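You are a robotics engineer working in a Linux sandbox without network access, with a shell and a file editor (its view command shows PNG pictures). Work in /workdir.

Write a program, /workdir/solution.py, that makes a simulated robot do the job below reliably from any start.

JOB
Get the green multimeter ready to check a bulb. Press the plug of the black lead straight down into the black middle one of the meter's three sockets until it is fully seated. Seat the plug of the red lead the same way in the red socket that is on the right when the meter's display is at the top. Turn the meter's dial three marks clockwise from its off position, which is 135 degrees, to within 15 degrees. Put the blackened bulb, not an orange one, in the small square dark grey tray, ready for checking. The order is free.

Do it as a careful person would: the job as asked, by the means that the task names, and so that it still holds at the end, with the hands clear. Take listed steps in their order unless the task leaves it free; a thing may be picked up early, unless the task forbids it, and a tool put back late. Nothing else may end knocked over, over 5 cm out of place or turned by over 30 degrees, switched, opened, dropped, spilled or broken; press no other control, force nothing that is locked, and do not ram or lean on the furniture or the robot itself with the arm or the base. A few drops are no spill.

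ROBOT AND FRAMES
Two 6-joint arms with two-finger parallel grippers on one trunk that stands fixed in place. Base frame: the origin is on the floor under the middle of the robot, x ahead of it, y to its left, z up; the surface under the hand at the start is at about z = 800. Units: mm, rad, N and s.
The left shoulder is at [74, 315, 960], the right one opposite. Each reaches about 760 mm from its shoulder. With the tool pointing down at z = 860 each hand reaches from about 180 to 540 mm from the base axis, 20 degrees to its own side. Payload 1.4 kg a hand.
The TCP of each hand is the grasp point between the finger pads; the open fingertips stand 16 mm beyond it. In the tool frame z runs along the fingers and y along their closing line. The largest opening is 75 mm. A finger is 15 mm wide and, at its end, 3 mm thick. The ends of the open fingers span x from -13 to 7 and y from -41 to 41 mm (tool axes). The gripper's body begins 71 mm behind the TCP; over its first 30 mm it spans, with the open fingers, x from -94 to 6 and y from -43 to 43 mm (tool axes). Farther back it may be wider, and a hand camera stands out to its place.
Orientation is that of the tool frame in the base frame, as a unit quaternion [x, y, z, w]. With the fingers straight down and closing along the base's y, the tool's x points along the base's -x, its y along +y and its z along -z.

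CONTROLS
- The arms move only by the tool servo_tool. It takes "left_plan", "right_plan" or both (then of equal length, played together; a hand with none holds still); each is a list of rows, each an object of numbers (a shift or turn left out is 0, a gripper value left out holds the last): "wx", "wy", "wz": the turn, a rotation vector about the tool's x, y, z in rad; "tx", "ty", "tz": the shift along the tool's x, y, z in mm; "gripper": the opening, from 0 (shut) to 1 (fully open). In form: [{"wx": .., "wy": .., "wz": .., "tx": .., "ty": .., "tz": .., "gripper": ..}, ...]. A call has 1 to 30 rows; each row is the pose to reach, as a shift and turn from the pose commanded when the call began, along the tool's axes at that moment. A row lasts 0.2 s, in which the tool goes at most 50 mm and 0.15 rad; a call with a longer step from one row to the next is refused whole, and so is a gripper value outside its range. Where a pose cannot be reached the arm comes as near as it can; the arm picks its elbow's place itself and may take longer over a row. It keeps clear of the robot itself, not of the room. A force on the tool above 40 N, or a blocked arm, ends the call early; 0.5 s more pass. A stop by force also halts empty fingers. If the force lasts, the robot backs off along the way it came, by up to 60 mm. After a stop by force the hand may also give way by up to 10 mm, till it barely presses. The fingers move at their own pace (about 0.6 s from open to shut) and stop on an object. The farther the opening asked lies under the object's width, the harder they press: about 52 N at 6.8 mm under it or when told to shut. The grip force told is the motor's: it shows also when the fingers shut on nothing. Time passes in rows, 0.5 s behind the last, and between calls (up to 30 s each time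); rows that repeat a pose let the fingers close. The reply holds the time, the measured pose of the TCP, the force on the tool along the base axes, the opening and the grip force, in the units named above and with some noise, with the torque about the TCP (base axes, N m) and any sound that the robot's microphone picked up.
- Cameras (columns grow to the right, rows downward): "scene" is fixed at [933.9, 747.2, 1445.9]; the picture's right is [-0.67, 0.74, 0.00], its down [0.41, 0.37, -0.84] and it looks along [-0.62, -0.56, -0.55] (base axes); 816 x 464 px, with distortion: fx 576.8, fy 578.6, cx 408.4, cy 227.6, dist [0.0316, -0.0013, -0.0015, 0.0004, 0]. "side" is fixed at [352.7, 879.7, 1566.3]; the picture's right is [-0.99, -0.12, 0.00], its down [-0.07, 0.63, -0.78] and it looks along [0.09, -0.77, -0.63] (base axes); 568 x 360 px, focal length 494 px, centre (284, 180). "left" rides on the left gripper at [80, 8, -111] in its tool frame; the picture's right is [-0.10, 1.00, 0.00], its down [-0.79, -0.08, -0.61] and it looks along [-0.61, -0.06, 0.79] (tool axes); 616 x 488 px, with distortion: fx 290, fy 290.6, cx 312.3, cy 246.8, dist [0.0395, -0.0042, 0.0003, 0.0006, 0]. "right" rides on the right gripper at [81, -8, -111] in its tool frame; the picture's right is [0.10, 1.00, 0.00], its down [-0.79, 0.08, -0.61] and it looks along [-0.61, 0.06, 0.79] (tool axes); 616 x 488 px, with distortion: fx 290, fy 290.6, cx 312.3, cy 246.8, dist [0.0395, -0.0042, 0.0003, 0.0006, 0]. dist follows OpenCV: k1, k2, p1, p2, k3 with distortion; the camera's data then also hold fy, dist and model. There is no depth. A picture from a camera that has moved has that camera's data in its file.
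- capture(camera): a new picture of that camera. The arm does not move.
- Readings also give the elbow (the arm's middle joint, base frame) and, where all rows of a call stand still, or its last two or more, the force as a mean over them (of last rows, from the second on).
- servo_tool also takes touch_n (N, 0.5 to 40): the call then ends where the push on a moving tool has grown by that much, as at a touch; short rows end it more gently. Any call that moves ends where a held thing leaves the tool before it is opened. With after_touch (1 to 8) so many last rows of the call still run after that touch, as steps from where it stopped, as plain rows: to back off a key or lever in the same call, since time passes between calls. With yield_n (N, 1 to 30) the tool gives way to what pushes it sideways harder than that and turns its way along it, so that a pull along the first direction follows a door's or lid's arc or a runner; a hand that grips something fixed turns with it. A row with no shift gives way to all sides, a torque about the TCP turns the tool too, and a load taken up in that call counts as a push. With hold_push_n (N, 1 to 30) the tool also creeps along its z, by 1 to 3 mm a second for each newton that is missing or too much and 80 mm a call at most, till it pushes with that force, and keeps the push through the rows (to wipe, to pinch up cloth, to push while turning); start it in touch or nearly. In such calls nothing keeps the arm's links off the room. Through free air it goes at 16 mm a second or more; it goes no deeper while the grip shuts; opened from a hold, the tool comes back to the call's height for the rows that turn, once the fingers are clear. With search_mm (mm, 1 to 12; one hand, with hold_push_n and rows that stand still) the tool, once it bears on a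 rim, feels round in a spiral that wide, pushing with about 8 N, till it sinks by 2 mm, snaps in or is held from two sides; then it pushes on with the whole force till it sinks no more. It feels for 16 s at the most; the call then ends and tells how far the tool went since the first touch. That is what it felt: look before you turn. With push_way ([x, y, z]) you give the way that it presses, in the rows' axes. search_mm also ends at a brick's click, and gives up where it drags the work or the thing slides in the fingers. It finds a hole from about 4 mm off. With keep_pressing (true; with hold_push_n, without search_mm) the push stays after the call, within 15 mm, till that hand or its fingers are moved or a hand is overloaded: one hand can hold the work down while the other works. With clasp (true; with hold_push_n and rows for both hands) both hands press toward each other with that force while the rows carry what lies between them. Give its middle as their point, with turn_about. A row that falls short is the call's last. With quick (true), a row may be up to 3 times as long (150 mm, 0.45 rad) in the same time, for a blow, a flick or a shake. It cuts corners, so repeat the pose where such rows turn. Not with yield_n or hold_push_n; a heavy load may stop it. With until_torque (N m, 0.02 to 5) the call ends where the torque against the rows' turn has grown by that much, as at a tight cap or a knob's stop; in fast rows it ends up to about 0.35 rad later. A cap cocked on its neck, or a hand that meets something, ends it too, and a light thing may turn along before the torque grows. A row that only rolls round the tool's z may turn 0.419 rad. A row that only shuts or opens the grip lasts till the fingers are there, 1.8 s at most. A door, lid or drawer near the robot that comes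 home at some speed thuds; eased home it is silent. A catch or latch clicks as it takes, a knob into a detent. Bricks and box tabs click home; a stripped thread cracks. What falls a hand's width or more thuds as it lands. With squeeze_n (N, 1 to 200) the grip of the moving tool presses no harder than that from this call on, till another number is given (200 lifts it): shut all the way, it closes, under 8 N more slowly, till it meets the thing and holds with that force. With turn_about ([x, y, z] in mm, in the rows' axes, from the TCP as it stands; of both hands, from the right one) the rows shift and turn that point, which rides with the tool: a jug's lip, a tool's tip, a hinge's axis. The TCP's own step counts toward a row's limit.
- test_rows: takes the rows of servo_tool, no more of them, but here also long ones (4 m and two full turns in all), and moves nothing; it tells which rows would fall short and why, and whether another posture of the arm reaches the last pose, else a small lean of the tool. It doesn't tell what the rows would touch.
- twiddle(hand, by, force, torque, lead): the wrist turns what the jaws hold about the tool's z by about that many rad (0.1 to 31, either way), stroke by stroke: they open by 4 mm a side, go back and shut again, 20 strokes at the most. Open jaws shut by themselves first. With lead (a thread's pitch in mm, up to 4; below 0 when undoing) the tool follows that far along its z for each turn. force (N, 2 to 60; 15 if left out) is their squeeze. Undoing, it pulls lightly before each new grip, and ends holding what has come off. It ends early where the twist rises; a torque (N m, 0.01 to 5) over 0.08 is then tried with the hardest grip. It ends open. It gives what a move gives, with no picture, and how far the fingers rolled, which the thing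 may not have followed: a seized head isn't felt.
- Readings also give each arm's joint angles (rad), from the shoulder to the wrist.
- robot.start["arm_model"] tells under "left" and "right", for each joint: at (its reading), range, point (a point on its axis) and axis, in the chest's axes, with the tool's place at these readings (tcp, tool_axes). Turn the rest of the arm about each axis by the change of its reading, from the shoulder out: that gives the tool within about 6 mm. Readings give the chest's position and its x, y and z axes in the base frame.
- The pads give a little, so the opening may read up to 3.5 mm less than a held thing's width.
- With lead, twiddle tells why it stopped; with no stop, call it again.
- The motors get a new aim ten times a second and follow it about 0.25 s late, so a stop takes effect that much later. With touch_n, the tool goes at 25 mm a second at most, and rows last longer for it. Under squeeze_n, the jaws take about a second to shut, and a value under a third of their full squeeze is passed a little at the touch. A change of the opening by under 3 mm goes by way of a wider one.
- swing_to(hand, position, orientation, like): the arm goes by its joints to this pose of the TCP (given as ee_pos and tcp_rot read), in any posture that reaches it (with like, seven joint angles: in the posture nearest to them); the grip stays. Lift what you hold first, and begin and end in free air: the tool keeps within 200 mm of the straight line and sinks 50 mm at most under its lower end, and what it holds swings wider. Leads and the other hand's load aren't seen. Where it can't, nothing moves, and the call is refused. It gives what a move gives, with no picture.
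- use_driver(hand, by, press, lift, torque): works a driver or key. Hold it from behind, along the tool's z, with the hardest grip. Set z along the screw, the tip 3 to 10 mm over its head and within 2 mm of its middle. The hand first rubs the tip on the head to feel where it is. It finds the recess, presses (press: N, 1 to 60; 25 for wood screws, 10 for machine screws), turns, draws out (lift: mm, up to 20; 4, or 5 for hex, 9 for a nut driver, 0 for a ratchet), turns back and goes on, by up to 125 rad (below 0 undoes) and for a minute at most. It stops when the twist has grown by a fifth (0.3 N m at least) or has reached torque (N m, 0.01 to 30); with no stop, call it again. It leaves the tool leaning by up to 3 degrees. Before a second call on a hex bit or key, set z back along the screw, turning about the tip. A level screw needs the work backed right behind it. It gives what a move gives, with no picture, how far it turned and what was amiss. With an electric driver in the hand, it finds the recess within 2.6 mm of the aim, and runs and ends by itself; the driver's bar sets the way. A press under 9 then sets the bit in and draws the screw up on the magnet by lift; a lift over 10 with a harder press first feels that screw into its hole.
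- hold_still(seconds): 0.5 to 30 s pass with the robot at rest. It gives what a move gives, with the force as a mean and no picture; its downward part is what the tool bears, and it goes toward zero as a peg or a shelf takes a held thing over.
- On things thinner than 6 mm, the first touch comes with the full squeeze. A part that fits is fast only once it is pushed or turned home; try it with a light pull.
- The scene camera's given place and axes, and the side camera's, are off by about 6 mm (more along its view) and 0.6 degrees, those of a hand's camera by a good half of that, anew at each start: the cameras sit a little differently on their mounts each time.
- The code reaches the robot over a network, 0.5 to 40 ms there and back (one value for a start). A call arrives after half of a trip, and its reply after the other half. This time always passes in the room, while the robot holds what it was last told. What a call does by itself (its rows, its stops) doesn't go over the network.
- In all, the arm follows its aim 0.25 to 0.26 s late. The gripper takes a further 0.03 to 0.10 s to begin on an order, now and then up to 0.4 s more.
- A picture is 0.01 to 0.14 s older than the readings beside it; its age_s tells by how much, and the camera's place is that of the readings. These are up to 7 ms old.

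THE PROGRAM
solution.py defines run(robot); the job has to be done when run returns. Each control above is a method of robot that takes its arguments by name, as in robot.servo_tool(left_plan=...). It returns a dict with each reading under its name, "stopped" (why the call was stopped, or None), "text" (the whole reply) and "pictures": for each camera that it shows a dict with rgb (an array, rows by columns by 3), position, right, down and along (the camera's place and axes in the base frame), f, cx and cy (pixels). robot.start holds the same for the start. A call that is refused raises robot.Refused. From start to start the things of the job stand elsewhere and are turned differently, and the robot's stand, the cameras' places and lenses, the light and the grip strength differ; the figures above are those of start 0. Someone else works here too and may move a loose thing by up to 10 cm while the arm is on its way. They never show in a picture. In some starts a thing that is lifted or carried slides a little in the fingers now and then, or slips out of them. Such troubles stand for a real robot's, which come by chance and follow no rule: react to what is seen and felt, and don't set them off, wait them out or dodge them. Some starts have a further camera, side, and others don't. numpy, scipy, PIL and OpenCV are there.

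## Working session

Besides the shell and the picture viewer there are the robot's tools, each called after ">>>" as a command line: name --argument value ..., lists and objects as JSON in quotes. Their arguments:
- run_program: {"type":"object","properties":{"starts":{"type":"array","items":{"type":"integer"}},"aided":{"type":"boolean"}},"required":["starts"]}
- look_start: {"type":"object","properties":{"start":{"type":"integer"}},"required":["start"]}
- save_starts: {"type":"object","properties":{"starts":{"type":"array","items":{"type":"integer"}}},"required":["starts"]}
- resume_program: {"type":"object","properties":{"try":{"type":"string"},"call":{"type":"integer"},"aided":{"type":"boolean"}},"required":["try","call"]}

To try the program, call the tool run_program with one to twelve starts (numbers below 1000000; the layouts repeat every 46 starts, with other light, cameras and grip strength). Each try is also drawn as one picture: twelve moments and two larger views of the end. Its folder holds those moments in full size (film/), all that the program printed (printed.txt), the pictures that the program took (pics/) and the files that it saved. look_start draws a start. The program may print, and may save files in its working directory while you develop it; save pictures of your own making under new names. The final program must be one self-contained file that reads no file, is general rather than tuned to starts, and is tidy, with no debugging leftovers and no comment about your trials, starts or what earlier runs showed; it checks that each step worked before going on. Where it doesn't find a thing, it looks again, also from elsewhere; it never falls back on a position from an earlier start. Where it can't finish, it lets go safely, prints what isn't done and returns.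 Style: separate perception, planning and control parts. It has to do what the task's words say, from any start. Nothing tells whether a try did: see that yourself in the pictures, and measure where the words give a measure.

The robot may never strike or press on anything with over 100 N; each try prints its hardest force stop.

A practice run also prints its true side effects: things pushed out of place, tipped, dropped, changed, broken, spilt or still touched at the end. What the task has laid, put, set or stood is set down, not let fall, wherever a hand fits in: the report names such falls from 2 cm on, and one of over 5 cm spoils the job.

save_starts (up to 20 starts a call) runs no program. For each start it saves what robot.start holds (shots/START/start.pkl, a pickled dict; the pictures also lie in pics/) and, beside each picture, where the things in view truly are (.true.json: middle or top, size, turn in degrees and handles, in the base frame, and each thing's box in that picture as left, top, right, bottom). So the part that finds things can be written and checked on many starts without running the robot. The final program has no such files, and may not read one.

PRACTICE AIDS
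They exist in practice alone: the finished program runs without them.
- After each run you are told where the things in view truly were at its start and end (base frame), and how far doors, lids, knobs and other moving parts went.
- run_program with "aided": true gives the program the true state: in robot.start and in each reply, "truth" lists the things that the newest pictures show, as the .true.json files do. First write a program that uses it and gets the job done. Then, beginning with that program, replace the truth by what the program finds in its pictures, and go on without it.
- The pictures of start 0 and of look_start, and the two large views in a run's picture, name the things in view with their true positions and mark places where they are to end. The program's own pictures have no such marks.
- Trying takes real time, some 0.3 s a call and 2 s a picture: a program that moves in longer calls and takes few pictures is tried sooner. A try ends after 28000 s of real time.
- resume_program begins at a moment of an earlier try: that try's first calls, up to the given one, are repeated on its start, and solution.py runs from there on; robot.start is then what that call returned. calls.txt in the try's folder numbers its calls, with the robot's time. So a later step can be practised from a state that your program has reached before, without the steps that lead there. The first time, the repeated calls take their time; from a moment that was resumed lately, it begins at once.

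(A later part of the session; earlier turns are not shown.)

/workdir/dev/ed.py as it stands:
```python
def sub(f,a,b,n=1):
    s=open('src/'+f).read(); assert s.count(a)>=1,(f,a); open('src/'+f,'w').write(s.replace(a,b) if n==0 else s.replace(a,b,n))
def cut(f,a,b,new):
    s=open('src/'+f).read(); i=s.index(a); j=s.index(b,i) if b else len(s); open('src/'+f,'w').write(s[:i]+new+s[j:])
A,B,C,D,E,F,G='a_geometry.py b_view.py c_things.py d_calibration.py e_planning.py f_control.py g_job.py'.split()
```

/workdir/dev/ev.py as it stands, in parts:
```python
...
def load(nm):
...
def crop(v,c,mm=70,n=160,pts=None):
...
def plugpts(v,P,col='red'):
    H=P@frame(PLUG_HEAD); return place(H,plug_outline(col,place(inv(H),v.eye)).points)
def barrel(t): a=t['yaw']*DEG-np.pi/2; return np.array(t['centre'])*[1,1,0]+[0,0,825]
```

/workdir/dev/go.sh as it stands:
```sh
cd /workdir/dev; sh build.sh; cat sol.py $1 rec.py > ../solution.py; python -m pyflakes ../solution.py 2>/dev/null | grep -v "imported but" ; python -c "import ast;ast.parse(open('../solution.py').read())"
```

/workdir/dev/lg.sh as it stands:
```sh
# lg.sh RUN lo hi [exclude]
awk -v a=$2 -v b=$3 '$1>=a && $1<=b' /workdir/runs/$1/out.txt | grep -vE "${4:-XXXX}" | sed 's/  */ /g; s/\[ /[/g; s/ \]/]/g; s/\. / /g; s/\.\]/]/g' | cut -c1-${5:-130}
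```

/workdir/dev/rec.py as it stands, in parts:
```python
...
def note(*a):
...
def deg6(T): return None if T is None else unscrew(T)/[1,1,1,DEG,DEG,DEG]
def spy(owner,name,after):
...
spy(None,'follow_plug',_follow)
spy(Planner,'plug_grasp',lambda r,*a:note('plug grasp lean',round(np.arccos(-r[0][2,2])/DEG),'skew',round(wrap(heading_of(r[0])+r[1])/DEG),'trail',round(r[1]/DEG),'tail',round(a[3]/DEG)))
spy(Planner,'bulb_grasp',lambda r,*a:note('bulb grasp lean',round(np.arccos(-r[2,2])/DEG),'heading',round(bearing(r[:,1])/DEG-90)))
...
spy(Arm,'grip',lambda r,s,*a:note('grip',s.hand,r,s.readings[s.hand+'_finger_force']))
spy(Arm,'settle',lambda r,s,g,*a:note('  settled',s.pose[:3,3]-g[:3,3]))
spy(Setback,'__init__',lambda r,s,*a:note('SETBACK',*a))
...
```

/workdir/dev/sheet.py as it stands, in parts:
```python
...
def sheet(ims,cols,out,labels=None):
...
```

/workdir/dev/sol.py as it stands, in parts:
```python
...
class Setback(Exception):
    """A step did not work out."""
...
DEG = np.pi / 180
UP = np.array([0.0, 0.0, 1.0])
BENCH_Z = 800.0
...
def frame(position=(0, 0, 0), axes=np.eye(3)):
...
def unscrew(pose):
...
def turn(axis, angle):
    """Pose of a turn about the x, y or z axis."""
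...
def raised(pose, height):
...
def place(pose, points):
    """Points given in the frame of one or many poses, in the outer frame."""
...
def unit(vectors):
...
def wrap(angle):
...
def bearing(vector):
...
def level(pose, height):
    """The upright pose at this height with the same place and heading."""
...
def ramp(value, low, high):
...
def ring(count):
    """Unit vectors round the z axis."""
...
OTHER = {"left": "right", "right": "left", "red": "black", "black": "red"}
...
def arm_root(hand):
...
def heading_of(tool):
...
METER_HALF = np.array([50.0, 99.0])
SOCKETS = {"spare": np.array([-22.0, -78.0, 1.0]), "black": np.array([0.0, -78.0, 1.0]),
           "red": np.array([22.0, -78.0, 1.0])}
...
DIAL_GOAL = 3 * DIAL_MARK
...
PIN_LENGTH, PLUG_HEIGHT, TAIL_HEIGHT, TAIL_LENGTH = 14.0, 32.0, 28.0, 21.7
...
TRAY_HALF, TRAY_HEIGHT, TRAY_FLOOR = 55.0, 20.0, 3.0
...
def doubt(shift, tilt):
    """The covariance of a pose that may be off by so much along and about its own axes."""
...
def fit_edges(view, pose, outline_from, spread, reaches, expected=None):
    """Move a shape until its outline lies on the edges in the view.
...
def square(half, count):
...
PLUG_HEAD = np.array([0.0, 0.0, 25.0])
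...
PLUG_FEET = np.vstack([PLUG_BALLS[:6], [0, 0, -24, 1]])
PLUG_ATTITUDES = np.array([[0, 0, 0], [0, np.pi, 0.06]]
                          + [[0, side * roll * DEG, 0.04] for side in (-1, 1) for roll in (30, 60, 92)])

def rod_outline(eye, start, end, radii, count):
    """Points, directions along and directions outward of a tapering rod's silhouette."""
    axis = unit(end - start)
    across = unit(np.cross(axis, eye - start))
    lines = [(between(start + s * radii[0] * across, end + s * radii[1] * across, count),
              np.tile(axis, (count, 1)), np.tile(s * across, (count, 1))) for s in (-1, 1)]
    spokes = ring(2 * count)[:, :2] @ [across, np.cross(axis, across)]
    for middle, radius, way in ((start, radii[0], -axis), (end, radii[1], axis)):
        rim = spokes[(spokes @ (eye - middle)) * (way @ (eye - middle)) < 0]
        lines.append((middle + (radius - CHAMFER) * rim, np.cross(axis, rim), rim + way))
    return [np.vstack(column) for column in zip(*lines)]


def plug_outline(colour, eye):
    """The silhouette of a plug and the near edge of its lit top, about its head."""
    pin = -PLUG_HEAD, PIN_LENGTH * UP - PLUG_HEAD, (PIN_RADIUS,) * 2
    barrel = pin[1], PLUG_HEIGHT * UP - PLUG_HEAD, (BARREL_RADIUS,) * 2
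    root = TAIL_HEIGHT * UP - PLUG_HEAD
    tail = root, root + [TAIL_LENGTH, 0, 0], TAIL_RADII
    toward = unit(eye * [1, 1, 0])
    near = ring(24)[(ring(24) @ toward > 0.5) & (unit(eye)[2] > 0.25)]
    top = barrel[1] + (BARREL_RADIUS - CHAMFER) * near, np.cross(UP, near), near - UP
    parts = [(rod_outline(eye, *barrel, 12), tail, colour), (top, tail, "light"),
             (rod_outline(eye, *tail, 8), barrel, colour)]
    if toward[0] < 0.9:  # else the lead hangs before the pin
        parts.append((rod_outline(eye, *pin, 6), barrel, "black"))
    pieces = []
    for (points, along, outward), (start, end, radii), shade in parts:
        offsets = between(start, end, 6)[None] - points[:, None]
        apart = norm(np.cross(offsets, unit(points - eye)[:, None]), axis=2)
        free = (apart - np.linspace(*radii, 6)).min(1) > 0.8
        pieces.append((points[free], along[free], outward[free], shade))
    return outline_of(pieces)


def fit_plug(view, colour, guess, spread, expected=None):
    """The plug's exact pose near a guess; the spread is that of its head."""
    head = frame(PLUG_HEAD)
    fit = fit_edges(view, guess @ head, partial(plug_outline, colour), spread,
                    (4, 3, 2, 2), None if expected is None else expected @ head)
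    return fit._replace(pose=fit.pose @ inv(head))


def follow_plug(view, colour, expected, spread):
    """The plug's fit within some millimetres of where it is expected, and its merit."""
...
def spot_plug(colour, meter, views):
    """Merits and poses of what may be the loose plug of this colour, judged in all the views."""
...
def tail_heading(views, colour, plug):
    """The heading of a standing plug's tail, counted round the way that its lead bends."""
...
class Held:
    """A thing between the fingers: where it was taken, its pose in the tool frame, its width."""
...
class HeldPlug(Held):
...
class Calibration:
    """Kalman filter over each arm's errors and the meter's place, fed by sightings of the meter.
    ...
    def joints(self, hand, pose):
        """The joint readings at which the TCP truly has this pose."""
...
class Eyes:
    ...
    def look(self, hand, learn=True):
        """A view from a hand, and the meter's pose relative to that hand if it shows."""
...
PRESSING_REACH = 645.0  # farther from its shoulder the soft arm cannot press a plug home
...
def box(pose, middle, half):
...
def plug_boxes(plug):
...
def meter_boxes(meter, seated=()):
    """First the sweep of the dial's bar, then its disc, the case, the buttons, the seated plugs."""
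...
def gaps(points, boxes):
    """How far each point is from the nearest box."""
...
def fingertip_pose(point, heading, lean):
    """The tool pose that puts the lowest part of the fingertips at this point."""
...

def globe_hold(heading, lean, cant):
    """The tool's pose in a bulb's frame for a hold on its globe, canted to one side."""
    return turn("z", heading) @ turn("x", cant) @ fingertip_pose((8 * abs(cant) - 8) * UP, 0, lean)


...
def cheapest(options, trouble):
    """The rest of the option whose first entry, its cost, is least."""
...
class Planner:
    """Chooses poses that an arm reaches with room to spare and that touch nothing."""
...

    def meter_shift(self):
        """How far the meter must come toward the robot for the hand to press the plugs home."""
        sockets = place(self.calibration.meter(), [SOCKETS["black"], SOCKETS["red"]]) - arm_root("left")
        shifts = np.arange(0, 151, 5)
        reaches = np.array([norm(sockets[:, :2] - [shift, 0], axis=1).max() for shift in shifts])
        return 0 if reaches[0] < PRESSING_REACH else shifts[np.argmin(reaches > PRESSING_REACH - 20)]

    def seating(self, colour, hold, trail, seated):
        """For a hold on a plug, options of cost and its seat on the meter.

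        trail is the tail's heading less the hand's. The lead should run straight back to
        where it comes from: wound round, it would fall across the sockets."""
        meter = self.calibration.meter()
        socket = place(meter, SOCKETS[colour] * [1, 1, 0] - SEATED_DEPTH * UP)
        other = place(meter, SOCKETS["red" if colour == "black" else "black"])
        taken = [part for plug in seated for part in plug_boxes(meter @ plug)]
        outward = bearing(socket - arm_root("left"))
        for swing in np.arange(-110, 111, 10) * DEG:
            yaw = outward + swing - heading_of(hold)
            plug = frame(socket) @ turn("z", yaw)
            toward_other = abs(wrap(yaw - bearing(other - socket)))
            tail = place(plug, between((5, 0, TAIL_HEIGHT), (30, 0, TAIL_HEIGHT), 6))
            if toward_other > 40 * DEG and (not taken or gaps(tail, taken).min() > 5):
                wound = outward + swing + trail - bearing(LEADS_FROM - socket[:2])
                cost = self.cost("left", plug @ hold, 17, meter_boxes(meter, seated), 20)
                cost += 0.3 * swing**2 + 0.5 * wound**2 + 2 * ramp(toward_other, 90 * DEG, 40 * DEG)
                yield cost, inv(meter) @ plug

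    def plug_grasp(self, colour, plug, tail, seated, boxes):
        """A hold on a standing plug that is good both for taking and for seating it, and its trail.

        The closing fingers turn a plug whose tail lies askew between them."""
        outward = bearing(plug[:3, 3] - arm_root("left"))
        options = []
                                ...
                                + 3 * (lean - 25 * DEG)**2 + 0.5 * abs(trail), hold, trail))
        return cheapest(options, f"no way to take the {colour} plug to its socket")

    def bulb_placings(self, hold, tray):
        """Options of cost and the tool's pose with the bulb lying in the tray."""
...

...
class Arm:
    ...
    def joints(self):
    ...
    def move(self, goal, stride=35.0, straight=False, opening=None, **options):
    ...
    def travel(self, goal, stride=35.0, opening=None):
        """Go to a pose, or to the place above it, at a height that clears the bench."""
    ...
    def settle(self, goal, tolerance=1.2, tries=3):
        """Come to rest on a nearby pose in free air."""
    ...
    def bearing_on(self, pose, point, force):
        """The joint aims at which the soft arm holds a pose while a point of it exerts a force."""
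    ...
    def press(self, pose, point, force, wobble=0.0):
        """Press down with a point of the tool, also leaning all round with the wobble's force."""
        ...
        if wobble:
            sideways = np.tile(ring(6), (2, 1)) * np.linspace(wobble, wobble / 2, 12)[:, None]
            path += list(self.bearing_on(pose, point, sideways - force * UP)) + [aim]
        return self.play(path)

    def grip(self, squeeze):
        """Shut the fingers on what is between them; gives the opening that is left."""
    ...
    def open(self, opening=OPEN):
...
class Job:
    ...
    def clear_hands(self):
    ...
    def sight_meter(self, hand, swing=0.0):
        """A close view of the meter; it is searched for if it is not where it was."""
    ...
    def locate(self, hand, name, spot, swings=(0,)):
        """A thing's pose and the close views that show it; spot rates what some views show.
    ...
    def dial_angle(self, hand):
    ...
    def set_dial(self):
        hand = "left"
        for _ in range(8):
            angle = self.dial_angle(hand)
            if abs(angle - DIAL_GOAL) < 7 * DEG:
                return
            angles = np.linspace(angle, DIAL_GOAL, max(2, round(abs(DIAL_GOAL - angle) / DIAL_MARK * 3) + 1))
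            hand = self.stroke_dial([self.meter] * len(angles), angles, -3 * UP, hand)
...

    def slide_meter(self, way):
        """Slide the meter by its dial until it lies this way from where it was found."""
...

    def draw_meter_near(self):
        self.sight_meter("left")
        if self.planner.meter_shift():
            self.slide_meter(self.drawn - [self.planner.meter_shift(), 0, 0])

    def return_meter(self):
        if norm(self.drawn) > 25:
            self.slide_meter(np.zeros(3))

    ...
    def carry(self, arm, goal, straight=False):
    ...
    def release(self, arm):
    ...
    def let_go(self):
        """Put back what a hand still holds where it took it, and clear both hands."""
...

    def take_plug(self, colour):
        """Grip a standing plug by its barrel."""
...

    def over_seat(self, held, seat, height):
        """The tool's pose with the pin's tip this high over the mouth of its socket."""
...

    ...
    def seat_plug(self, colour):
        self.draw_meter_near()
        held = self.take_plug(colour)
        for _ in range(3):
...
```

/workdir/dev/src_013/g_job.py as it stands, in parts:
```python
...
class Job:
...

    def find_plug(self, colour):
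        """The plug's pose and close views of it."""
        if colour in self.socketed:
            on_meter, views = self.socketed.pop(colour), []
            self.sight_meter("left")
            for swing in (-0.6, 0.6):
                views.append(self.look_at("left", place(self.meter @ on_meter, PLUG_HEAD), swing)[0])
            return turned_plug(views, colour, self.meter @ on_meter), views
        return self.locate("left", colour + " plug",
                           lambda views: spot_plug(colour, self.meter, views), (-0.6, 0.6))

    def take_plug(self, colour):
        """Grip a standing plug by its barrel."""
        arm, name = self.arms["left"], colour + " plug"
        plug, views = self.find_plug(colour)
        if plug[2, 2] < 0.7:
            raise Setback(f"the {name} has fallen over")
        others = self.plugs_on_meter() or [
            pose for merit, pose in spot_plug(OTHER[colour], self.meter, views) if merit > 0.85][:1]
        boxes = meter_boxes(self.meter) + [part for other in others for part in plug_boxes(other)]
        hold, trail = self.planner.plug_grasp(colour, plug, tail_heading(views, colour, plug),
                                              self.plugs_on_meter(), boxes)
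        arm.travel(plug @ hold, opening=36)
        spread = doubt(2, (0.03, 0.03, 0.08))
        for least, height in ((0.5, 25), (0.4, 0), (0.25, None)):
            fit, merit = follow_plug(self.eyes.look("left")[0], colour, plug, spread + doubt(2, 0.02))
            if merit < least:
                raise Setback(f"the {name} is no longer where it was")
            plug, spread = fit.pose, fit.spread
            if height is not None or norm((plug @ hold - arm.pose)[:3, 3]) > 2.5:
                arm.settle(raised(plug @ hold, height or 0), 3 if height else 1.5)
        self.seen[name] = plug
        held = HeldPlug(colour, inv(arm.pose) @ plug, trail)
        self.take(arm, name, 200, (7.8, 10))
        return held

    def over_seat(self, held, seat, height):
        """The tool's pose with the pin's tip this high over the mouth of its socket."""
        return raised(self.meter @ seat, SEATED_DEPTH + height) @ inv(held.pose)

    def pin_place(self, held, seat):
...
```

```bash
cd /workdir/dev; python - <<'E'
from ed import *
sub(F,'path += list(self.bearing_on(pose, point, sideways - force * UP)) + [aim]','path += [self.bearing_on(pose, point, lean - force * UP) for lean in sideways] + [aim]')
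cut(E,'    def meter_shift','    def seating','''    def meter_shift(self, tray):
        """How the meter must be moved for the left hand to be able to press the plugs home."""
        meter = self.calibration.meter()
        sockets = place(meter, [SOCKETS["black"], SOCKETS["red"]]) - arm_root("left")
        if norm(sockets[:, :2], axis=1).max() < PRESSING_REACH:
            return np.zeros(3)
        rim = place(meter, square(1, 9) * [*METER_HALF, 0] - 28 * UP)
        options = []
        for shift in (length * way for length in range(20, 151, 5) for way in ring(36)):
            if norm((sockets + shift)[:, :2], axis=1).max() < PRESSING_REACH - 20:
                room = 99 if tray is None else gaps(rim + shift, [box(tray, 0, [TRAY_HALF] * 3)]).min()
                options.append((norm(shift) + 2 * max(0, 10 - room), shift))
        return cheapest(options, "the meter is out of reach")

''')
sub(E,'''def globe_hold(''','''def tail_hold(plug, along, heading, lean, cant):
    """The tool's pose in a lying plug's frame for a hold from above on its tail."""
    spot = frame(place(plug, (along, 0, TAIL_HEIGHT))) @ turn("z", bearing(plug[:, 0]) + heading)
    return inv(plug) @ spot @ turn("x", cant) @ fingertip_pose(-2.5 * UP, 0, lean)


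def globe_hold(''')
sub(E,'''    def bulb_placings(''','''    def standings(self, plug, hold, boxes):
        """Options of cost and a pose on the bench, as upright as can be, for a plug held by its tail."""
        roll = np.arctan2(plug[2, 1], plug[2, 2])
        inward = unit((arm_root("left") - plug[:3, 3]) * [1, 1, 0])
        for distance, yaw, amount in product(range(0, 241, 40), np.arange(-90, 91, 22.5) * DEG,
                                             np.array([60, 72]) * DEG):
            rest = roll - np.clip(roll, -amount, amount)
            head = level(frame(distance * inward) @ plug @ frame(PLUG_HEAD), 0) @ turn("z", yaw) @ turn("x", rest)
            feet = place(head, PLUG_FEET[:, :3])
            height = BENCH_Z + (PLUG_FEET[:, 3] - feet[:, 2]).max()
            if gaps(feet + height * UP, boxes).min() > 20:
                stand = raised(head, height) @ frame(-PLUG_HEAD)
                cost = self.cost("left", stand @ hold, 19, boxes, 30)
                yield cost + distance / 100 + yaw**2 + 5 * abs(rest), stand

    def righting(self, plug, boxes):
        """For a fallen plug: how to take its tail, the hold once it is shut, and where to stand it."""
        barrel = box(plug, (0, 0, PLUG_HEIGHT / 2), (6.5, 4, PLUG_HEIGHT))
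        options = []
        for end, lean, cant in product((0, np.pi), np.arange(0, 46, 15) * DEG, np.arange(-1, 2) * 0.2):
            takes = [(self.cost("left", plug @ hold, 24, boxes) + 4 * skew**2, hold)
                     for skew in np.arange(-45, 46, 15) * DEG
                     for hold in [tail_hold(plug, 17 + 2 * (end > 0) + 6 * abs(skew), end + skew, lean, cant)]]
            cost, take = min(takes, key=lambda option: option[0])
            hold = tail_hold(plug, 17 + 2 * (end > 0), end, lean, cant)
            for later, stand in self.standings(plug, hold, boxes) if cost < np.inf else ():
                options.append((cost + later + lean, take, hold, stand))
        return cheapest(options, "no way to stand a fallen plug up")

    def bulb_placings(''')
sub(E,'''        barrel = box(plug, (0, 0, PLUG_HEIGHT / 2), (6.5, 4, PLUG_HEIGHT))
''','')
cut(G,'    def take_plug','    def over_seat','''    def find_plug(self, colour):
        """A loose plug's pose, close views of it and boxes round what is in the way."""
        plug, views = self.locate("left", colour + " plug",
                                  partial(spot_plug, colour, self.meter), (-0.6, 0.6))
        others = [] if self.seated else spot_plug(OTHER[colour], self.meter, views)
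        others = [pose for merit, pose in others if merit > 0.85]
        return plug, views, meter_boxes(self.meter, self.seated) + (others and plug_boxes(others[0]))

    def close_in(self, colour, plug, hold, opening):
        """Bring the open fingers round a plug, looking on the way; gives its pose as last seen."""
        arm, spread = self.arms["left"], doubt(3, (0.03, 0.03, 0.08))
        arm.travel(plug @ hold, opening=opening)
        for least, height in ((0.5, 25), (0.4, 0), (0.25, None)):
            fit, merit = follow_plug(self.eyes.look("left")[0], colour, plug, spread + doubt(1.5, 0.02))
            if merit < least:
                raise Setback(f"the {colour} plug is no longer where it was")
            plug, spread = fit.pose, fit.spread
            if height is not None or norm((plug @ hold - arm.pose)[:3, 3]) > 2.5:
                arm.settle(raised(plug @ hold, height or 0), 3 if height else 1.5)
        return plug

    def stand_up(self, colour, plug, boxes):
        """Take a fallen plug by its tail, roll it upright and leave it standing on its pin."""
        arm, name = self.arms["left"], colour + " plug"
        take, hold, stand = self.planner.righting(plug, boxes)
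        note("righting", deg6(plug), deg6(stand), arm.calibration.joints("left", plug @ take), arm.calibration.joints("left", stand @ hold))
        plug = self.close_in(colour, plug, inv(plug) @ raised(plug @ take, 4), 24)
        arm.press(raised(arm.pose, -7), 15 * UP, 1, wobble=1.5)
        if not 3.5 < arm.grip(30) < 9:
            raise Setback(f"the fingers missed the fallen {name}")
        held = self.held["left"] = Held(name, arm.pose @ inv(hold), arm)
        self.carry(arm, raised(arm.pose, 55), True)
        self.carry(arm, raised(stand @ hold, (arm.pose - stand @ hold)[2, 3]), True)
        arm.settle(raised(stand @ hold, 6), 3)
        self.eyes.look("left")
        arm.settle(raised(stand @ hold, -1), tries=1)
        self.eyes.look("left")
        arm.open(19)
        arm.move(arm.pose @ frame(-30 * UP), 6, True)
        self.eyes.look("left")
        self.release(arm)

    def take_plug(self, colour):
        """Grip a plug by its barrel, having stood it up if it has fallen over."""
        arm = self.arms["left"]
        for _ in range(4):
            plug, views, boxes = self.find_plug(colour)
            if plug[2, 2] > np.cos(40 * DEG):
                break
            self.stand_up(colour, plug, boxes)
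        else:
            raise Setback(f"the {colour} plug does not stay upright")
        hold, trail = self.planner.plug_grasp(colour, plug, tail_heading(views, colour, plug),
                                              self.seated, boxes)
        plug = self.close_in(colour, plug, hold, 36)
        if not 7.8 < arm.grip(200) < 10:
            raise Setback(f"the fingers missed the {colour} plug")
        self.held["left"] = HeldPlug(colour, plug, arm, trail)
        return self.held["left"]

''')
sub(G,'held = self.held["left"] = Held(name, arm.pose','self.held["left"] = Held(name, arm.pose')
cut(G,'    def draw_meter_near','    def return_meter','''    def draw_meter_near(self):
        self.sight_meter("left")
        shift = self.planner.meter_shift(self.seen.get("tray"))
        if shift.any():
            self.slide_meter(self.drawn + shift)

''')
sub(G,'''        for _ in range(8):
            angle = self.dial_angle(hand)
            if abs(angle - DIAL_GOAL) < 7 * DEG:
                return
''','''        for stroke in range(8):
            angle = self.dial_angle(hand)
            if abs(angle - DIAL_GOAL) < 7 * DEG:
                return
            if stroke == 0:
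                self.draw_meter_near()
''')
sub(G,'''        self.sight_meter("left")
        shift =''','''        shift =''')
sub(G,'''        self.draw_meter_near()
        held =''','''        self.sight_meter("left")
        self.draw_meter_near()
        held =''')
E
cat > x8.py <<'E'
def run(robot):
    job=Job(robot); job.clear_hands(); job.sight_meter("left"); arm=job.arms["left"]
    for colour in ("red","black"):
        try:
            held=job.take_plug(colour)
            opts=[]
            for r in (-60,60):
              for dist in (0,40,80,120):
                inward = unit((arm_root("left") - held.home[:3, 3]) * [1, 1, 0])
                g=frame(inward*dist)@raised(level(held.home,800)@turn("x",r*DEG),8)@inv(held.pose)
                opts.append((job.planner.cost("left",g,19,meter_boxes(job.meter),30)+dist/50,g))
            g=cheapest(opts,"no topple")
            job.carry(arm,raised(arm.pose,30),True); job.carry(arm,raised(g,30),True); job.carry(arm,g,True); arm.open(30); arm.move(arm.pose @ frame(-30 * UP), 6, True); job.release(arm)
        except Setback: job.let_go()
        for k in range(3):
            try:
                note("STEP",colour); job.seat_plug(colour); break
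            except Setback: job.let_go()
    job.clear_hands()
E
sh go.sh x8.py; python - <<'E'
from ev import *
cal=Calibration(); pl=Planner(cal); cal.state[18:]=480,40,80*DEG
for x in (480,600):
  for yaw in range(0,360,60):
    o=[]
    for roll in (-82,82):
        P=frame((x,230,804.8))@turn('z',yaw*DEG)@turn('x',roll*DEG)@frame(-PLUG_HEAD); t=time.time()
        try: take,hold,stand=pl.righting(P,meter_boxes(cal.meter())); o.append((round(norm((stand-P)[:2,3])),round(wrap(bearing(stand[:,0])-yaw*DEG)/DEG),round(np.arccos(stand[2,2])/DEG),round(norm(unscrew(inv(take)@hold)[3:])/DEG),round(time.time()-t,1)))
        except Setback: o.append(None)
    print(x,yaw,o)
E
```

```text
480 0 [(20, 0, 10, 0, 0.6), (20, 0, 10, 0, 0.6)]
480 60 [(23, -68, 10, 0, 0.8), (20, 0, 10, 0, 1.0)]
480 120 [(22, 45, 10, 0, 0.7), (20, 0, 10, 0, 0.9)]
480 180 [(20, 0, 10, 0, 0.6), (20, 0, 10, 0, 0.5)]
480 240 [(21, -23, 10, 0, 1.0), (23, -67, 10, 0, 0.8)]
480 300 [(21, -23, 10, 0, 0.9), (21, 22, 10, 0, 0.7)]
600 0 [(21, -22, 10, 0, 0.4), (20, 0, 10, 0, 0.4)]
600 60 [(22, -45, 10, 0, 0.4), (20, 0, 10, 15, 0.6)]
600 120 [(22, 45, 10, 0, 0.6), (21, 22, 10, 0, 0.6)]
600 180 [(20, 0, 10, 0, 0.5), (20, 0, 10, 0, 0.5)]
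600 240 [(20, 0, 10, 15, 0.7), (23, -67, 10, 0, 0.6)]
600 300 [(20, 0, 10, 0, 0.5), (22, 45, 10, 0, 0.4)]
```

>>> run_program --starts '[15,19]' --aided true

```text
start 15: the program ran to its end; ended at 188 s after 112 calls; force stops 0; side effects: bench meter black plug is still touched; picture: runs/015_start15/film.png
truly, at the start (base frame, mm): 
truly, at the end (base frame, mm): black lead plug middle [406.0, 177.0, 816.0], turned 70.0 degrees; green multimeter middle [508.0, -8.0, 819.0], turned -102.0 degrees; red lead plug middle [436.0, -13.0, 841.0], turned 85.0 degrees; green multimeter dial middle [492.0, -4.0, 843.0], turned to 0.0 degrees (shut 0.0, open 180.0); blackened bulb middle [480.0, -151.0, 811.0], turned -90.0 degrees; small tray middle [301.0, -84.0, 810.0], turned 98.0 degrees; black bench probe middle [578.0, 212.0, 805.0], turned 177.0 degrees; red bench probe middle [579.0, 82.0, 805.0], turned -169.0 degrees; green multimeter hold button middle [539.0, 12.0, 840.0], slid to -0.0 (shut 0.0, open 2.0); green multimeter light button middle [536.0, -5.0, 840.0], slid to -0.0 (shut 0.0, open 2.0); green multimeter max button middle [532.0, -21.0, 840.0], slid to -0.0 (shut 0.0, open 2.0); green multimeter rel button middle [528.0, -38.0, 840.0], slid to -0.0 (shut 0.0, open 2.0); black bench lead middle [659.0, 208.0, 803.0]; indicator bulb middle [607.0, 332.0, 811.0], turned -50.0 degrees; red bench lead middle [658.0, 54.0, 817.0]; blue ring lug middle [541.0, -426.0, 803.0], turned -85.0 degrees
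truly, parts that move: green multimeter dial turns from 0 (shut) to 180 (open) degrees: 0 at the start, 0 to 0 on the way, 0 at the end; green multimeter light button slides from 0 (shut) to 2 (open) mm: -0 at the start, -0 to -0 on the way, -0 at the end; green multimeter hold button slides from 0 (shut) to 2 (open) mm: -0 at the start, -0 to -0 on the way, -0 at the end; green multimeter max button slides from 0 (shut) to 2 (open) mm: -0 at the start, -0 to -0 on the way, -0 at the end; green multimeter rel button slides from 0 (shut) to 2 (open) mm: -0 at the start, -0 to -0 on the way, -0 at the end

start 19: the program ran to its end; ended at 301 s after 202 calls; force stops 0; side effects: none; picture: runs/015_start19/film.png
truly, at the start (base frame, mm): 
truly, at the end (base frame, mm): 
truly, parts that move: green multimeter dial turns from 0 (shut) to 180 (open) degrees: 0 at the start, 0 to 0 on the way, 0 at the end; green multimeter rel button slides from 0 (shut) to 2 (open) mm: -0 at the start, -0 to -0 on the way, -0 at the end; green multimeter max button slides from 0 (shut) to 2 (open) mm: -0 at the start, -0 to -0 on the way, -0 at the end; green multimeter light button slides from 0 (shut) to 2 (open) mm: -0 at the start, -0 to -0 on the way, -0 at the end; green multimeter hold button slides from 0 (shut) to 2 (open) mm: -0 at the start, -0 to -0 on the way, -0 at the end; tester power switch turns from -16 (shut) to 16 (open) degrees: -16 at the start, -16 to -16 on the way, -16 at the end
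```

```bash
cd /workdir/dev; for s in 15 19; do echo == $s; sh lg.sh 015_start$s 10 400 "meter fit|settled|probe|landed|bulb|tray" 125 | head -70; done
```

```text
== 15
13 spot_plug red 2 0.95 [396 93 799 -2 -2 76] 0.95 [396 93 799 -2 -2 76]
13 spot_plug black 2 0.59 [415 -30 803 -14 5 89] 0.55 [435 55 799 20 14 171]
13 plug grasp lean 17 skew -10 trail 0 tail 76
15 follow red 0.96 63 0.98 [0.2 0.3 0.9 -0.8 -1.2 -0.4]
17 follow red 0.94 64 0.96 [-0.6 0.2 -0.3 0.2 0.5 0.4]
19 follow red 0.91 62 0.94 [0.5 -0.2 -0.4 -0 -0 -0.2]
20 grip left 9.0 53.2
20 SETBACK no topple
21 TRUE red lead plug [402.0, 99.0, 877.0] 162.0 1
23 TRUE red lead plug [402.0, 98.0, 822.0] 172.0 3
26 TRUE red lead plug [401.0, 98.0, 816.0] 170.0 4
28 STEP red
34 spot_plug red 2 0.96 [395 93 800 -3 -2 81] 0.95 [394 93 800 -3 -2 81]
34 spot_plug black 2 0.59 [423 -28 802 -18 1 86] 0.57 [421 -26 802 -11 1 93]
34 plug grasp lean 13 skew -10 trail 0 tail 81
36 follow red 0.95 60 0.95 [0.2 -0.4 0.4 -1.3 -2.4 -0.5]
38 follow red 0.97 63 0.98 [0.3 -0.3 -1.6 -0 0.3 0.1]
41 follow red 0.91 61 0.92 [0.3 0.2 -0 0 0.1 0.2]
42 grip left 9.0 52.9
43 TRUE red lead plug [398.0, 100.0, 876.0] 167.0 3
44 TRUE red lead plug [438.0, -8.0, 887.0] 87.0 2
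45 follow red 0.48 15 0.48 [-1.6 -0.1 0.8 -0.1 1.9 7.2]
46 TRUE red lead plug [435.0, -12.0, 866.0] 86.0 2
47 follow red 0.51 18 0.53 [-0.1 -0.1 -0 -0.1 -0.9 -0]
48 TRUE red lead plug [435.0, -13.0, 859.0] 86.0 2
49 follow red 0.61 25 0.74 [-4.4 -0 1.9 0.3 8.1 5.2]
53 TRUE red lead plug [436.0, -13.0, 851.0] 86.0 3
55 pressed [0.9 0.2 -7.8]
56 TRUE red lead plug [436.0, -13.0, 840.0] 85.0 2
56 reply heard: snap
57 pushed 12 True 13.13 48.8
59 pushed 15 True 13.22 60.48
64 spot_plug black 1 0.94 [402 166 800 -1 -2 4] 0.94 [402 166 800 -1 -2 4]
68 spot_plug black 2 0.9 [388 163 801 1 -1 5] 0.9 [387 164 803 1 1 5]
68 plug grasp lean 25 skew 0 trail 0 tail 5
70 follow black 0.96 67 0.97 [-1.4 -0.4 -0.4 -0.8 -1.3 -0.2]
72 follow black 0.96 63 0.97 [-0.1 0.7 -0.4 0 -0.2 -0.1]
74 follow black 0.92 64 0.94 [-1.6 1.2 0.8 0.3 0.2 0.4]
75 grip left 9.0 53.0
76 TRUE black lead plug [398.0, 161.0, 840.0] 95.0 1
77 TRUE black lead plug [402.0, 173.0, 848.0] 94.0 60
78 TRUE black lead plug [403.0, 174.0, 819.0] 94.0 60
79 TRUE black lead plug [402.0, 177.0, 809.0] 94.0 62
83 STEP black
89 spot_plug black 2 0.82 [388 165 802 -62 -1 2] 0.72 [386 168 802 -53 4 6]
90 spot_plug black 1 0.78 [547 -392 801 -25 24 -94] 0.76 [546 -393 800 -26 23 -94]
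94 spot_plug black 2 0.64 [566 -309 805 -60 -54 64] 0.64 [563 -310 806 -63 -50 61]
98 spot_plug black 2 0.63 [567 -301 801 -33 -69 61] 0.59 [559 -302 806 -59 -43 62]
98 righting [388 165.3 802.1 -61.8 -1.4 1.7] [387.1 187.4 800 0 0 -20.4] [-0.2 0.4 2 0.4 0.1 -0.4] [-0.7 0.7 1.7 0.7 -0.9 -0.
100 follow black 0.87 63 0.86 [-1.1 -1 1.3 -0.8 1 0.6]
102 follow black 0.88 64 0.88 [-0.3 0.6 0.4 0.7 -0.1 0.1]
105 follow black 0.86 63 0.88 [-1.1 -0.1 1.8 0.1 0.1 0.3]
106 TRUE black lead plug [402.0, 178.0, 806.0] 95.0 74
107 grip left 4.8 33.9
108 TRUE black lead plug [397.0, 178.0, 854.0] 99.0 75
109 TRUE black lead plug [404.0, 179.0, 851.0] 69.0 15
110 TRUE black lead plug [405.0, 178.0, 816.0] 69.0 14
112 CRASH Traceback (most recent call last):
== 19
10 TRUE black lead plug [591.0, 175.0, 814.0] -68.0 16
10 TRUE green multimeter [395.0, -20.0, 819.0] 73.0 0
10 TRUE red lead plug [440.0, 157.0, 816.0] 140.0 2
13 spot_plug red 2 0.93 [439 153 800 -1 -1 50] 0.93 [438 154 801 -1 -1 50]
13 spot_plug black 2 0.95 [604 184 800 11 19 -158] 0.94 [604 184 799 11 19 -158]
13 plug grasp lean 29 skew 0 trail 0 tail 50
15 follow red 0.96 68 0.99 [-0.7 -0.6 0.3 -0.3 -1.1 -0.2]
17 follow red 0.93 63 0.94 [-0.1 0 -0.1 -0.3 -0 -0.3]
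21 follow red 0.92 59 0.91 [0.4 0.3 0 0.2 0.5 -0.1]
22 grip left 8.9 55.8
23 TRUE red lead plug [437.0, 158.0, 839.0] 140.0 2
24 TRUE red lead plug [429.0, 163.0, 847.0] 138.0 60
25 TRUE red lead plug [428.0, 165.0, 815.0] 139.0 59
26 TRUE red lead plug [431.0, 163.0, 814.0] 147.0 27
27 TRUE red lead plug [432.0, 160.0, 815.0] 146.0 17
28 TRUE red lead plug [433.0, 159.0, 816.0] 146.0 8
30 STEP red
36 spot_plug red 2 0.96 [434 153 800 -6 -4 56] 0.95 [434 153 800 -6 -4 55]
36 spot_plug black 2 0.93 [604 184 800 10 21 -158] 0.93 [603 184 800 11 21 -158]
36 plug grasp lean 29 skew 0 trail 0 tail 56
38 follow red 0.95 66 0.97 [-0.1 0.2 -1.5 -0 -1.2 -0.1]
40 follow red 0.91 62 0.93 [-0.4 0.3 -0.2 0.1 0.5 -0.3]
42 follow red 0.92 60 0.92 [-0 -0 -0 0.1 0.7 -0]
43 grip left 8.9 55.7
44 TRUE red lead plug [430.0, 160.0, 878.0] 145.0 6
46 follow red 0.73 38 0.93 [1.9 -0.3 -0.6 -0.3 -0 -0.3]
48 follow red 0.6 25 0.68 [-0.4 -0.2 0.5 -0.2 1.3 0.4]
51 follow red 0.65 28 0.76 [1 -0.3 -0.1 -0.2 -0.1 0.2]
56 pressed [-0.3 0.4 -7.4]
57 reply heard: snap
58 pushed 12 True 12.98 66.28
60 pushed 15 True 13.16 80.75
65 spot_plug black 1 0.88 [590 188 801 9 18 -158] 0.88 [590 188 801 9 18 -158]
66 TRUE red lead plug [484.0, -21.0, 841.0] 93.0 1
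69 spot_plug black 2 0.93 [604 183 800 11 19 -158] 0.93 [606 182 799 12 19 -158]
69 plug grasp lean 29 skew 0 trail 180 tail 200
71 follow black 0.93 43 0.93 [0.6 -0.6 1.9 -0.4 -0 -0.1]
73 follow black 0.77 30 0.73 [0.7 0.3 0.3 -0.4 0.4 -0.1]
76 follow black 0.82 33 0.97 [0.2 0.1 -0.4 0.7 -0.1 0]
77 grip left 8.9 55.6
78 TRUE black lead plug [588.0, 176.0, 831.0] -68.0 17
79 TRUE black lead plug [588.0, 186.0, 850.0] -71.0 59
80 TRUE black lead plug [589.0, 186.0, 824.0] -72.0 60
81 TRUE black lead plug [606.0, 183.0, 815.0] -30.0 63
83 TRUE black lead plug [605.0, 181.0, 817.0] -38.0 50
85 STEP black
91 spot_plug black 2 0.45 [605 210 801 8 5 -91] 0.44 [610 230 797 65 13 36]
92 spot_plug black 1 0.77 [599 194 834 -67 159 -5] 0.66 [605 205 800 1 5 -133]
93 spot_plug black 1 0.63 [612 -232 799 2 -11 -118] 0.61 [612 -233 800 3 -12 -117]
97 spot_plug black 2 0.69 [564 -289 804 -57 -40 60] 0.66 [565 -295 801 -56 -46 63]
101 spot_plug black 2 0.68 [567 -301 803 -62 -43 60] 0.66 [567 -300 803 -60 -49 63]
103 spot_plug black 1 0.71 [594 224 799 -8 2 -178] 0.67 [549 231 802 -5 9 -180]
107 spot_plug black 2 0.54 [596 188 820 -78 88 -59] 0.51 [610 214 834 -167 14 -5]
111 spot_plug black 2 0.6 [555 224 798 -3 6 -179] 0.59 [559 234 795 6 -10 179]
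113 spot_plug black 1 0.65 [553 232 801 15 4 178] 0.64 [598 227 800 -5 2 -4]
115 spot_plug black 1 0.76 [552 223 800 -15 -17 174] 0.75 [548 227 802 -7 -37 167]
117 spot_plug black 1 0.64 [549 221 802 -1 2 -15] 0.63 [593 220 800 13 4 -2]
119 spot_plug black 1 0.9 [597 186 807 -76 65 -71] 0.87 [592 190 811 -75 65 -69]
119 SETBACK no way to stand a fallen plug up
121 STEP black
127 spot_plug black 2 0.68 [527 -295 817 96 74 57] 0.65 [564 -296 804 -63 -32 54]
128 spot_plug black 1 0.77 [605 207 798 8 17 -133] 0.71 [339 5 802 -41 6 -17]
132 spot_plug black 2 0.53 [596 186 814 -72 80 -55] 0.48 [604 198 802 -3 16 -139]
136 spot_plug black 2 0.45 [449 -0 797 20 8 157] 0.45 [451 -1 798 4 10 155]
140 spot_plug black 2 0.65 [497 -148 800 -19 -29 96] 0.54 [580 -181 804 -8 -18 120]
144 spot_plug black 2 0.66 [565 -295 803 -54 -52 65] 0.51 [485 -157 796 1 -9 133]
145 spot_plug black 1 0.79 [567 223 800 42 -2 -8] 0.78 [571 220 802 39 -8 -11]
147 spot_plug black 1 0.68 [548 228 800 -7 -8 178] 0.68 [541 228 799 12 -7 176]
151 spot_plug black 2 0.6 [601 186 815 -80 82 -55] 0.6 [560 233 800 -16 -17 176]
153 spot_plug black 1 0.68 [556 230 801 4 -8 -179] 0.66 [553 230 802 13 9 178]
```

```bash
cd /workdir/dev; tail -9 ../runs/015_start15/out.txt | cut -c1-150;  python - <<'E'
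from ev import *
ims=[];lab=[]
V,T=load('015_start19')
for v in V:
    if v.i in (69,89,91,119): ims.append(crop(v,[604,184,815],130,330)); lab.append(f'19 {v.i}')
V,T=load('015_start15')
for v in V:
    if v.i in (45,49,100,105):
        P=v.d['plug']; ims.append(crop(v,place(P,[0,0,18]),60,330,plugpts(v,P,v.d['colour']))); lab.append(f'15 {v.i}')
sheet(ims,4,'a.png',lab)
E
```

```text
    ~~~~~~~~~~~~~^^^^^^^^^^^^^^^^^^^^^
  File "solution.py", line 1568, in stand_up
    arm.settle(raised(stand @ hold, -1), tries=1)
    ~~~~~~~~~~^^^^^^^^^^^^^^^^^^^^^^^^^^^^^^^^^^^
  File "solution.py", line 1797, in w
    r=f(*a,**k); after(r,*a,**k); return r
                 ~~~~~^^^^^^^^^^
TypeError: <lambda>() got an unexpected keyword argument 'tries'
```

View /workdir/dev/a.png

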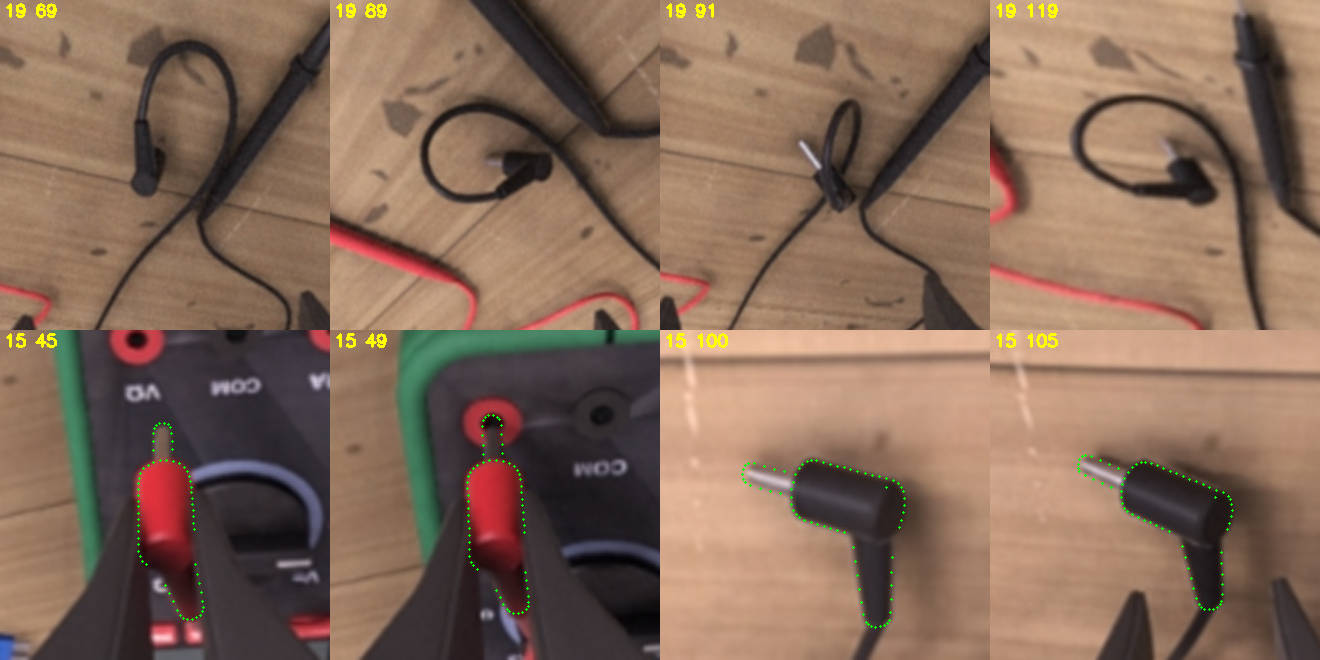

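```bash
cd /workdir/dev; sed -i "s/spy(Arm,'settle',lambda r,s,g,\*a:/spy(Arm,'settle',lambda r,s,g,*a,**k:/" rec.py; python - <<'E'
from ed import *
cut(C,'PLUG_ATTITUDES =','def rod_outline','''PLUG_ATTITUDES = np.array([(0, 0, 0), (0, 180, 0.06)] + [(pitch, 0, 0.04) for pitch in (-80, -35, 25, 50)]
                          + [(pitch, side * roll, 0.04) for side in (-1, 1) for pitch, roll
                             in ((0, 30), (0, 60), (0, 92), (35, 45))]) * [DEG, DEG, 1]


''')
sub(C,'def plug_outline(colour, eye):','def plug_outline(colour, with_pin, eye):')
sub(C,'if toward[0] < 0.9:','if with_pin and toward[0] < 0.9:')
sub(C,'def fit_plug(view, colour, guess, spread, expected=None):','def fit_plug(view, colour, guess, spread, expected=None):')
sub(C,'''    fit = fit_edges(view, guess @ head, partial(plug_outline, colour), spread,''','''    dark_pin = guess[2, 2] > 0.8 and guess[2, 3] < BENCH_Z + 15  # standing, it mirrors the bench
    fit = fit_edges(view, guess @ head, partial(plug_outline, colour, dark_pin), spread,''')
cut(E,'def tail_hold','def globe_hold','''def tail_hold(plug, cant, heading, lean):
    """The tool's pose in a lying plug's frame for a hold from above on its tail."""
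    along = 18 - np.cos(heading) + 6 * abs(np.sin(heading))  # clear of the barrel
    spot = frame(place(plug, (along, 0, TAIL_HEIGHT))) @ turn("z", bearing(plug[:, 0]) + heading)
    return inv(plug) @ spot @ turn("x", cant) @ fingertip_pose(-2.5 * UP, 0, lean)


''')
cut(E,'    def standings','    def bulb_placings','''    def standings(self, plug, hold, boxes):
        """For a hold on a plug, options of cost and a pose on the bench as upright as can be."""
        head = place(plug, PLUG_HEAD)
        heading = bearing(2 * plug[:3, 0] + np.cross(plug[:3, 1], UP))
        roll = np.arctan2(plug[2, 1], plug[2, 2])
        rests = {0.0} | {roll - np.clip(roll, -most * DEG, most * DEG) for most in (60, 72)}
        outward = (head - arm_root("left")) * [1, 1, 0]
        for distance, yaw, rest in product(range(0, 241, 40), np.arange(-90, 91, 22.5) * DEG, rests):
            stand = frame(head - distance * unit(outward)) @ turn("z", heading + yaw) @ turn("x", rest)
            stand = raised(stand, BENCH_Z + (PLUG_FEET[:, 3] - place(stand, PLUG_FEET[:, :3])[:, 2]).max())
            if gaps(place(stand, PLUG_FEET[:, :3]), boxes).min() > 20:
                stand = stand @ frame(-PLUG_HEAD)
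                cost = self.cost("left", stand @ hold, 19, boxes, 30) + yaw**2 + 5 * abs(rest)
                yield cost + distance / 100 + 3 * ramp(norm(outward) - distance, 540, 700), stand

    def righting(self, plug, boxes):
        """For a plug that lies badly: how to take it, the hold once that is shut, where to stand it."""
        grips = [partial(plug_hold, lean=lean * DEG) for lean in range(-30, 61, 15)]
        if abs(plug[2, 1]) > 0.6 or plug[2, 2] < -0.5:
            grips = [partial(tail_hold, plug, cant, lean=lean * DEG)
                     for cant in (-0.2, 0, 0.2) for lean in range(0, 46, 15)]
        options = []
        for grip, end in product(grips, (0, np.pi)):
            cost, skew = min((self.cost("left", plug @ grip(end + skew), 24, boxes) + 4 * skew**2, skew)
                             for skew in np.arange(-45, 46, 15) * DEG)
            for later, stand in self.standings(plug, grip(end), boxes) if cost < np.inf else ():
                options.append((cost + later, grip(end + skew), grip(end), stand))
        return cheapest(options, "no way to stand a plug up")

''')
cut(G,'        note("righting"','    def over_seat','''        note("righting", deg6(plug).round(), deg6(stand).round(), arm.calibration.joints("left", plug @ take), arm.calibration.joints("left", stand @ hold))
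        plug = self.close_in(colour, plug, inv(plug) @ raised(plug @ take, 4), 24)
        arm.press(raised(arm.pose, -5), 15 * UP, 0.5, wobble=1.5)
        if not 3.5 < arm.grip(30) < 10:
            raise Setback(f"the fingers missed the fallen {name}")
        held = self.held["left"] = Held(name, plug @ take @ inv(hold), arm)
        goal = stand @ inv(held.pose)
        self.carry(arm, raised(arm.pose, 50), True)
        self.carry(arm, raised(goal, (arm.pose - goal)[2, 3]), True)
        arm.settle(raised(goal, 6), 3)
        arm.settle(raised(goal, -1), tries=1)
        arm.open(19)
        arm.move(arm.pose @ frame(-30 * UP), 6, True)
        self.release(arm)

    def take_plug(self, colour):
        """Grip a plug by its barrel, having first stood it up if it lies badly."""
        arm = self.arms["left"]
        for _ in range(4):
            plug, views, boxes = self.find_plug(colour)
            cost, hold, trail = self.planner.plug_grasp(
                colour, plug, tail_heading(views, colour, plug), self.seated, boxes)
            if cost < np.inf:
                plug = self.close_in(colour, plug, hold, 36)
                if not 7.8 < arm.grip(200) < 10:
                    raise Setback(f"the fingers missed the {colour} plug")
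                self.held["left"] = HeldPlug(colour, plug, arm, trail)
                return self.held["left"]
            self.stand_up(colour, plug, boxes)
        raise Setback(f"no way to take the {colour} plug to its socket")

''')
sub(E,'''        options = []
        for trail, lean in product(np.arange(-2, 3) * np.pi, np.arange(5, 53, 4) * DEG):''','''        options = [(np.inf, None, None)]
        leans = np.arange(5, 53, 4) * DEG if plug[2, 2] > np.cos(40 * DEG) else ()
        for trail, lean in product(np.arange(-2, 3) * np.pi, leans):''')
sub(E,'''        return cheapest(options, f"no way to take the {colour} plug to its socket")''','''        return min(options, key=lambda option: option[0])''')
sub(E,'"""A hold on a standing plug that is good both for taking and for seating it, and its trail.','"""The cost, hold and trail that are best both for taking a standing plug and for seating it.')
s=open('rec.py').read()
i=s.index("spy(Planner,'plug_grasp'"); j=s.index('\n',i)
s=s[:i]+"spy(Planner,'plug_grasp',lambda r,*a:note('plug grasp lean',round(np.arccos(-r[1][2,2])/DEG),'skew',round(wrap(heading_of(r[1])+r[2])/DEG),'trail',round(r[2]/DEG),'tail',round(a[3]/DEG),'cost',r[0]) if r[0]<np.inf else note('no direct hold'))"+s[j:]
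open('rec.py','w').write(s)
E
sed -i "s/plug_outline(col,/plug_outline(col,True,/" ev.py; sh go.sh x8.py; python - <<'E'
from ev import *
V,T=load('015_start19'); W={v.i:v for v in V}
for ij in ((89,91),(105,107),(125,127),(130,132),(149,151),(119,),(92,),(67,69)):
    t=time.time(); r=sorted(spot_plug('black',W[ij[0]].d['meter'],[W[i] for i in ij]),key=lambda c:-c[0])
    print(ij,[(round(m,2),*p[:3,3].round().astype(int).tolist(),*Rotation.from_matrix(p[:3,:3]).as_euler('ZYX',True).round().tolist()) for m,p in r[:3]],round(time.time()-t,1))
print(T['black lead plug'])
E
```

```text
(89, 91) [(np.float64(0.79), 607, 175, 802, -146.0, -44.0, 25.0), (np.float64(0.48), 539, 230, 800, 11.0, 52.0, 25.0), (np.float64(0.44), 591, 213, 788, 175.0, -34.0, 2.0)] 1.0
(105, 107) [(np.float64(0.58), 592, 194, 818, -88.0, 12.0, -107.0), (np.float64(0.53), 530, 235, 799, 30.0, 39.0, 48.0), (np.float64(0.47), 593, 229, 801, 28.0, 43.0, 37.0)] 1.0
(125, 127) [(np.float64(0.69), 527, -296, 817, 86.0, -9.0, 112.0), (np.float64(0.66), 566, -292, 802, 67.0, -1.0, -64.0), (np.float64(0.66), 565, -277, 807, -75.0, 29.0, 73.0)] 1.0
(130, 132) [(np.float64(0.82), 608, 175, 800, -146.0, -43.0, 26.0), (np.float64(0.67), 598, 183, 803, -36.0, 55.0, -64.0), (np.float64(0.59), 596, 186, 815, -87.0, 9.0, -104.0)] 1.0
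(149, 151) [(np.float64(0.73), 601, 176, 807, -32.0, 42.0, -66.0), (np.float64(0.62), 531, 220, 798, 3.0, 46.0, -0.0), (np.float64(0.6), 555, 226, 799, 180.0, -0.0, 7.0)] 1.0
(119,) [(np.float64(0.94), 596, 186, 809, -85.0, -5.0, -94.0), (np.float64(0.92), 592, 190, 813, -85.0, -4.0, -94.0), (np.float64(0.86), 596, 181, 803, -28.0, 40.0, -55.0)] 0.3
(92,) [(np.float64(0.77), 611, 205, 799, -132.0, 44.0, 0.0), (np.float64(0.75), 613, 201, 797, -126.0, 42.0, 14.0), (np.float64(0.74), 562, 235, 797, -169.0, 34.0, 1.0)] 0.3
(67, 69) [(np.float64(0.93), 606, 182, 799, -160.0, 11.0, -12.0), (np.float64(0.91), 605, 184, 800, -161.0, 9.0, -16.0), (np.float64(0.73), 612, 173, 798, -162.0, 13.0, 10.0)] 1.0
{'name': 'black lead plug', 'centre': [605.0, 181.0, 817.0], 'size': [10.0, 27.0, 32.0], 'yaw': -38.0, 'tilt': 50, 'foot_top_z': [796.0, 839.0]}
```

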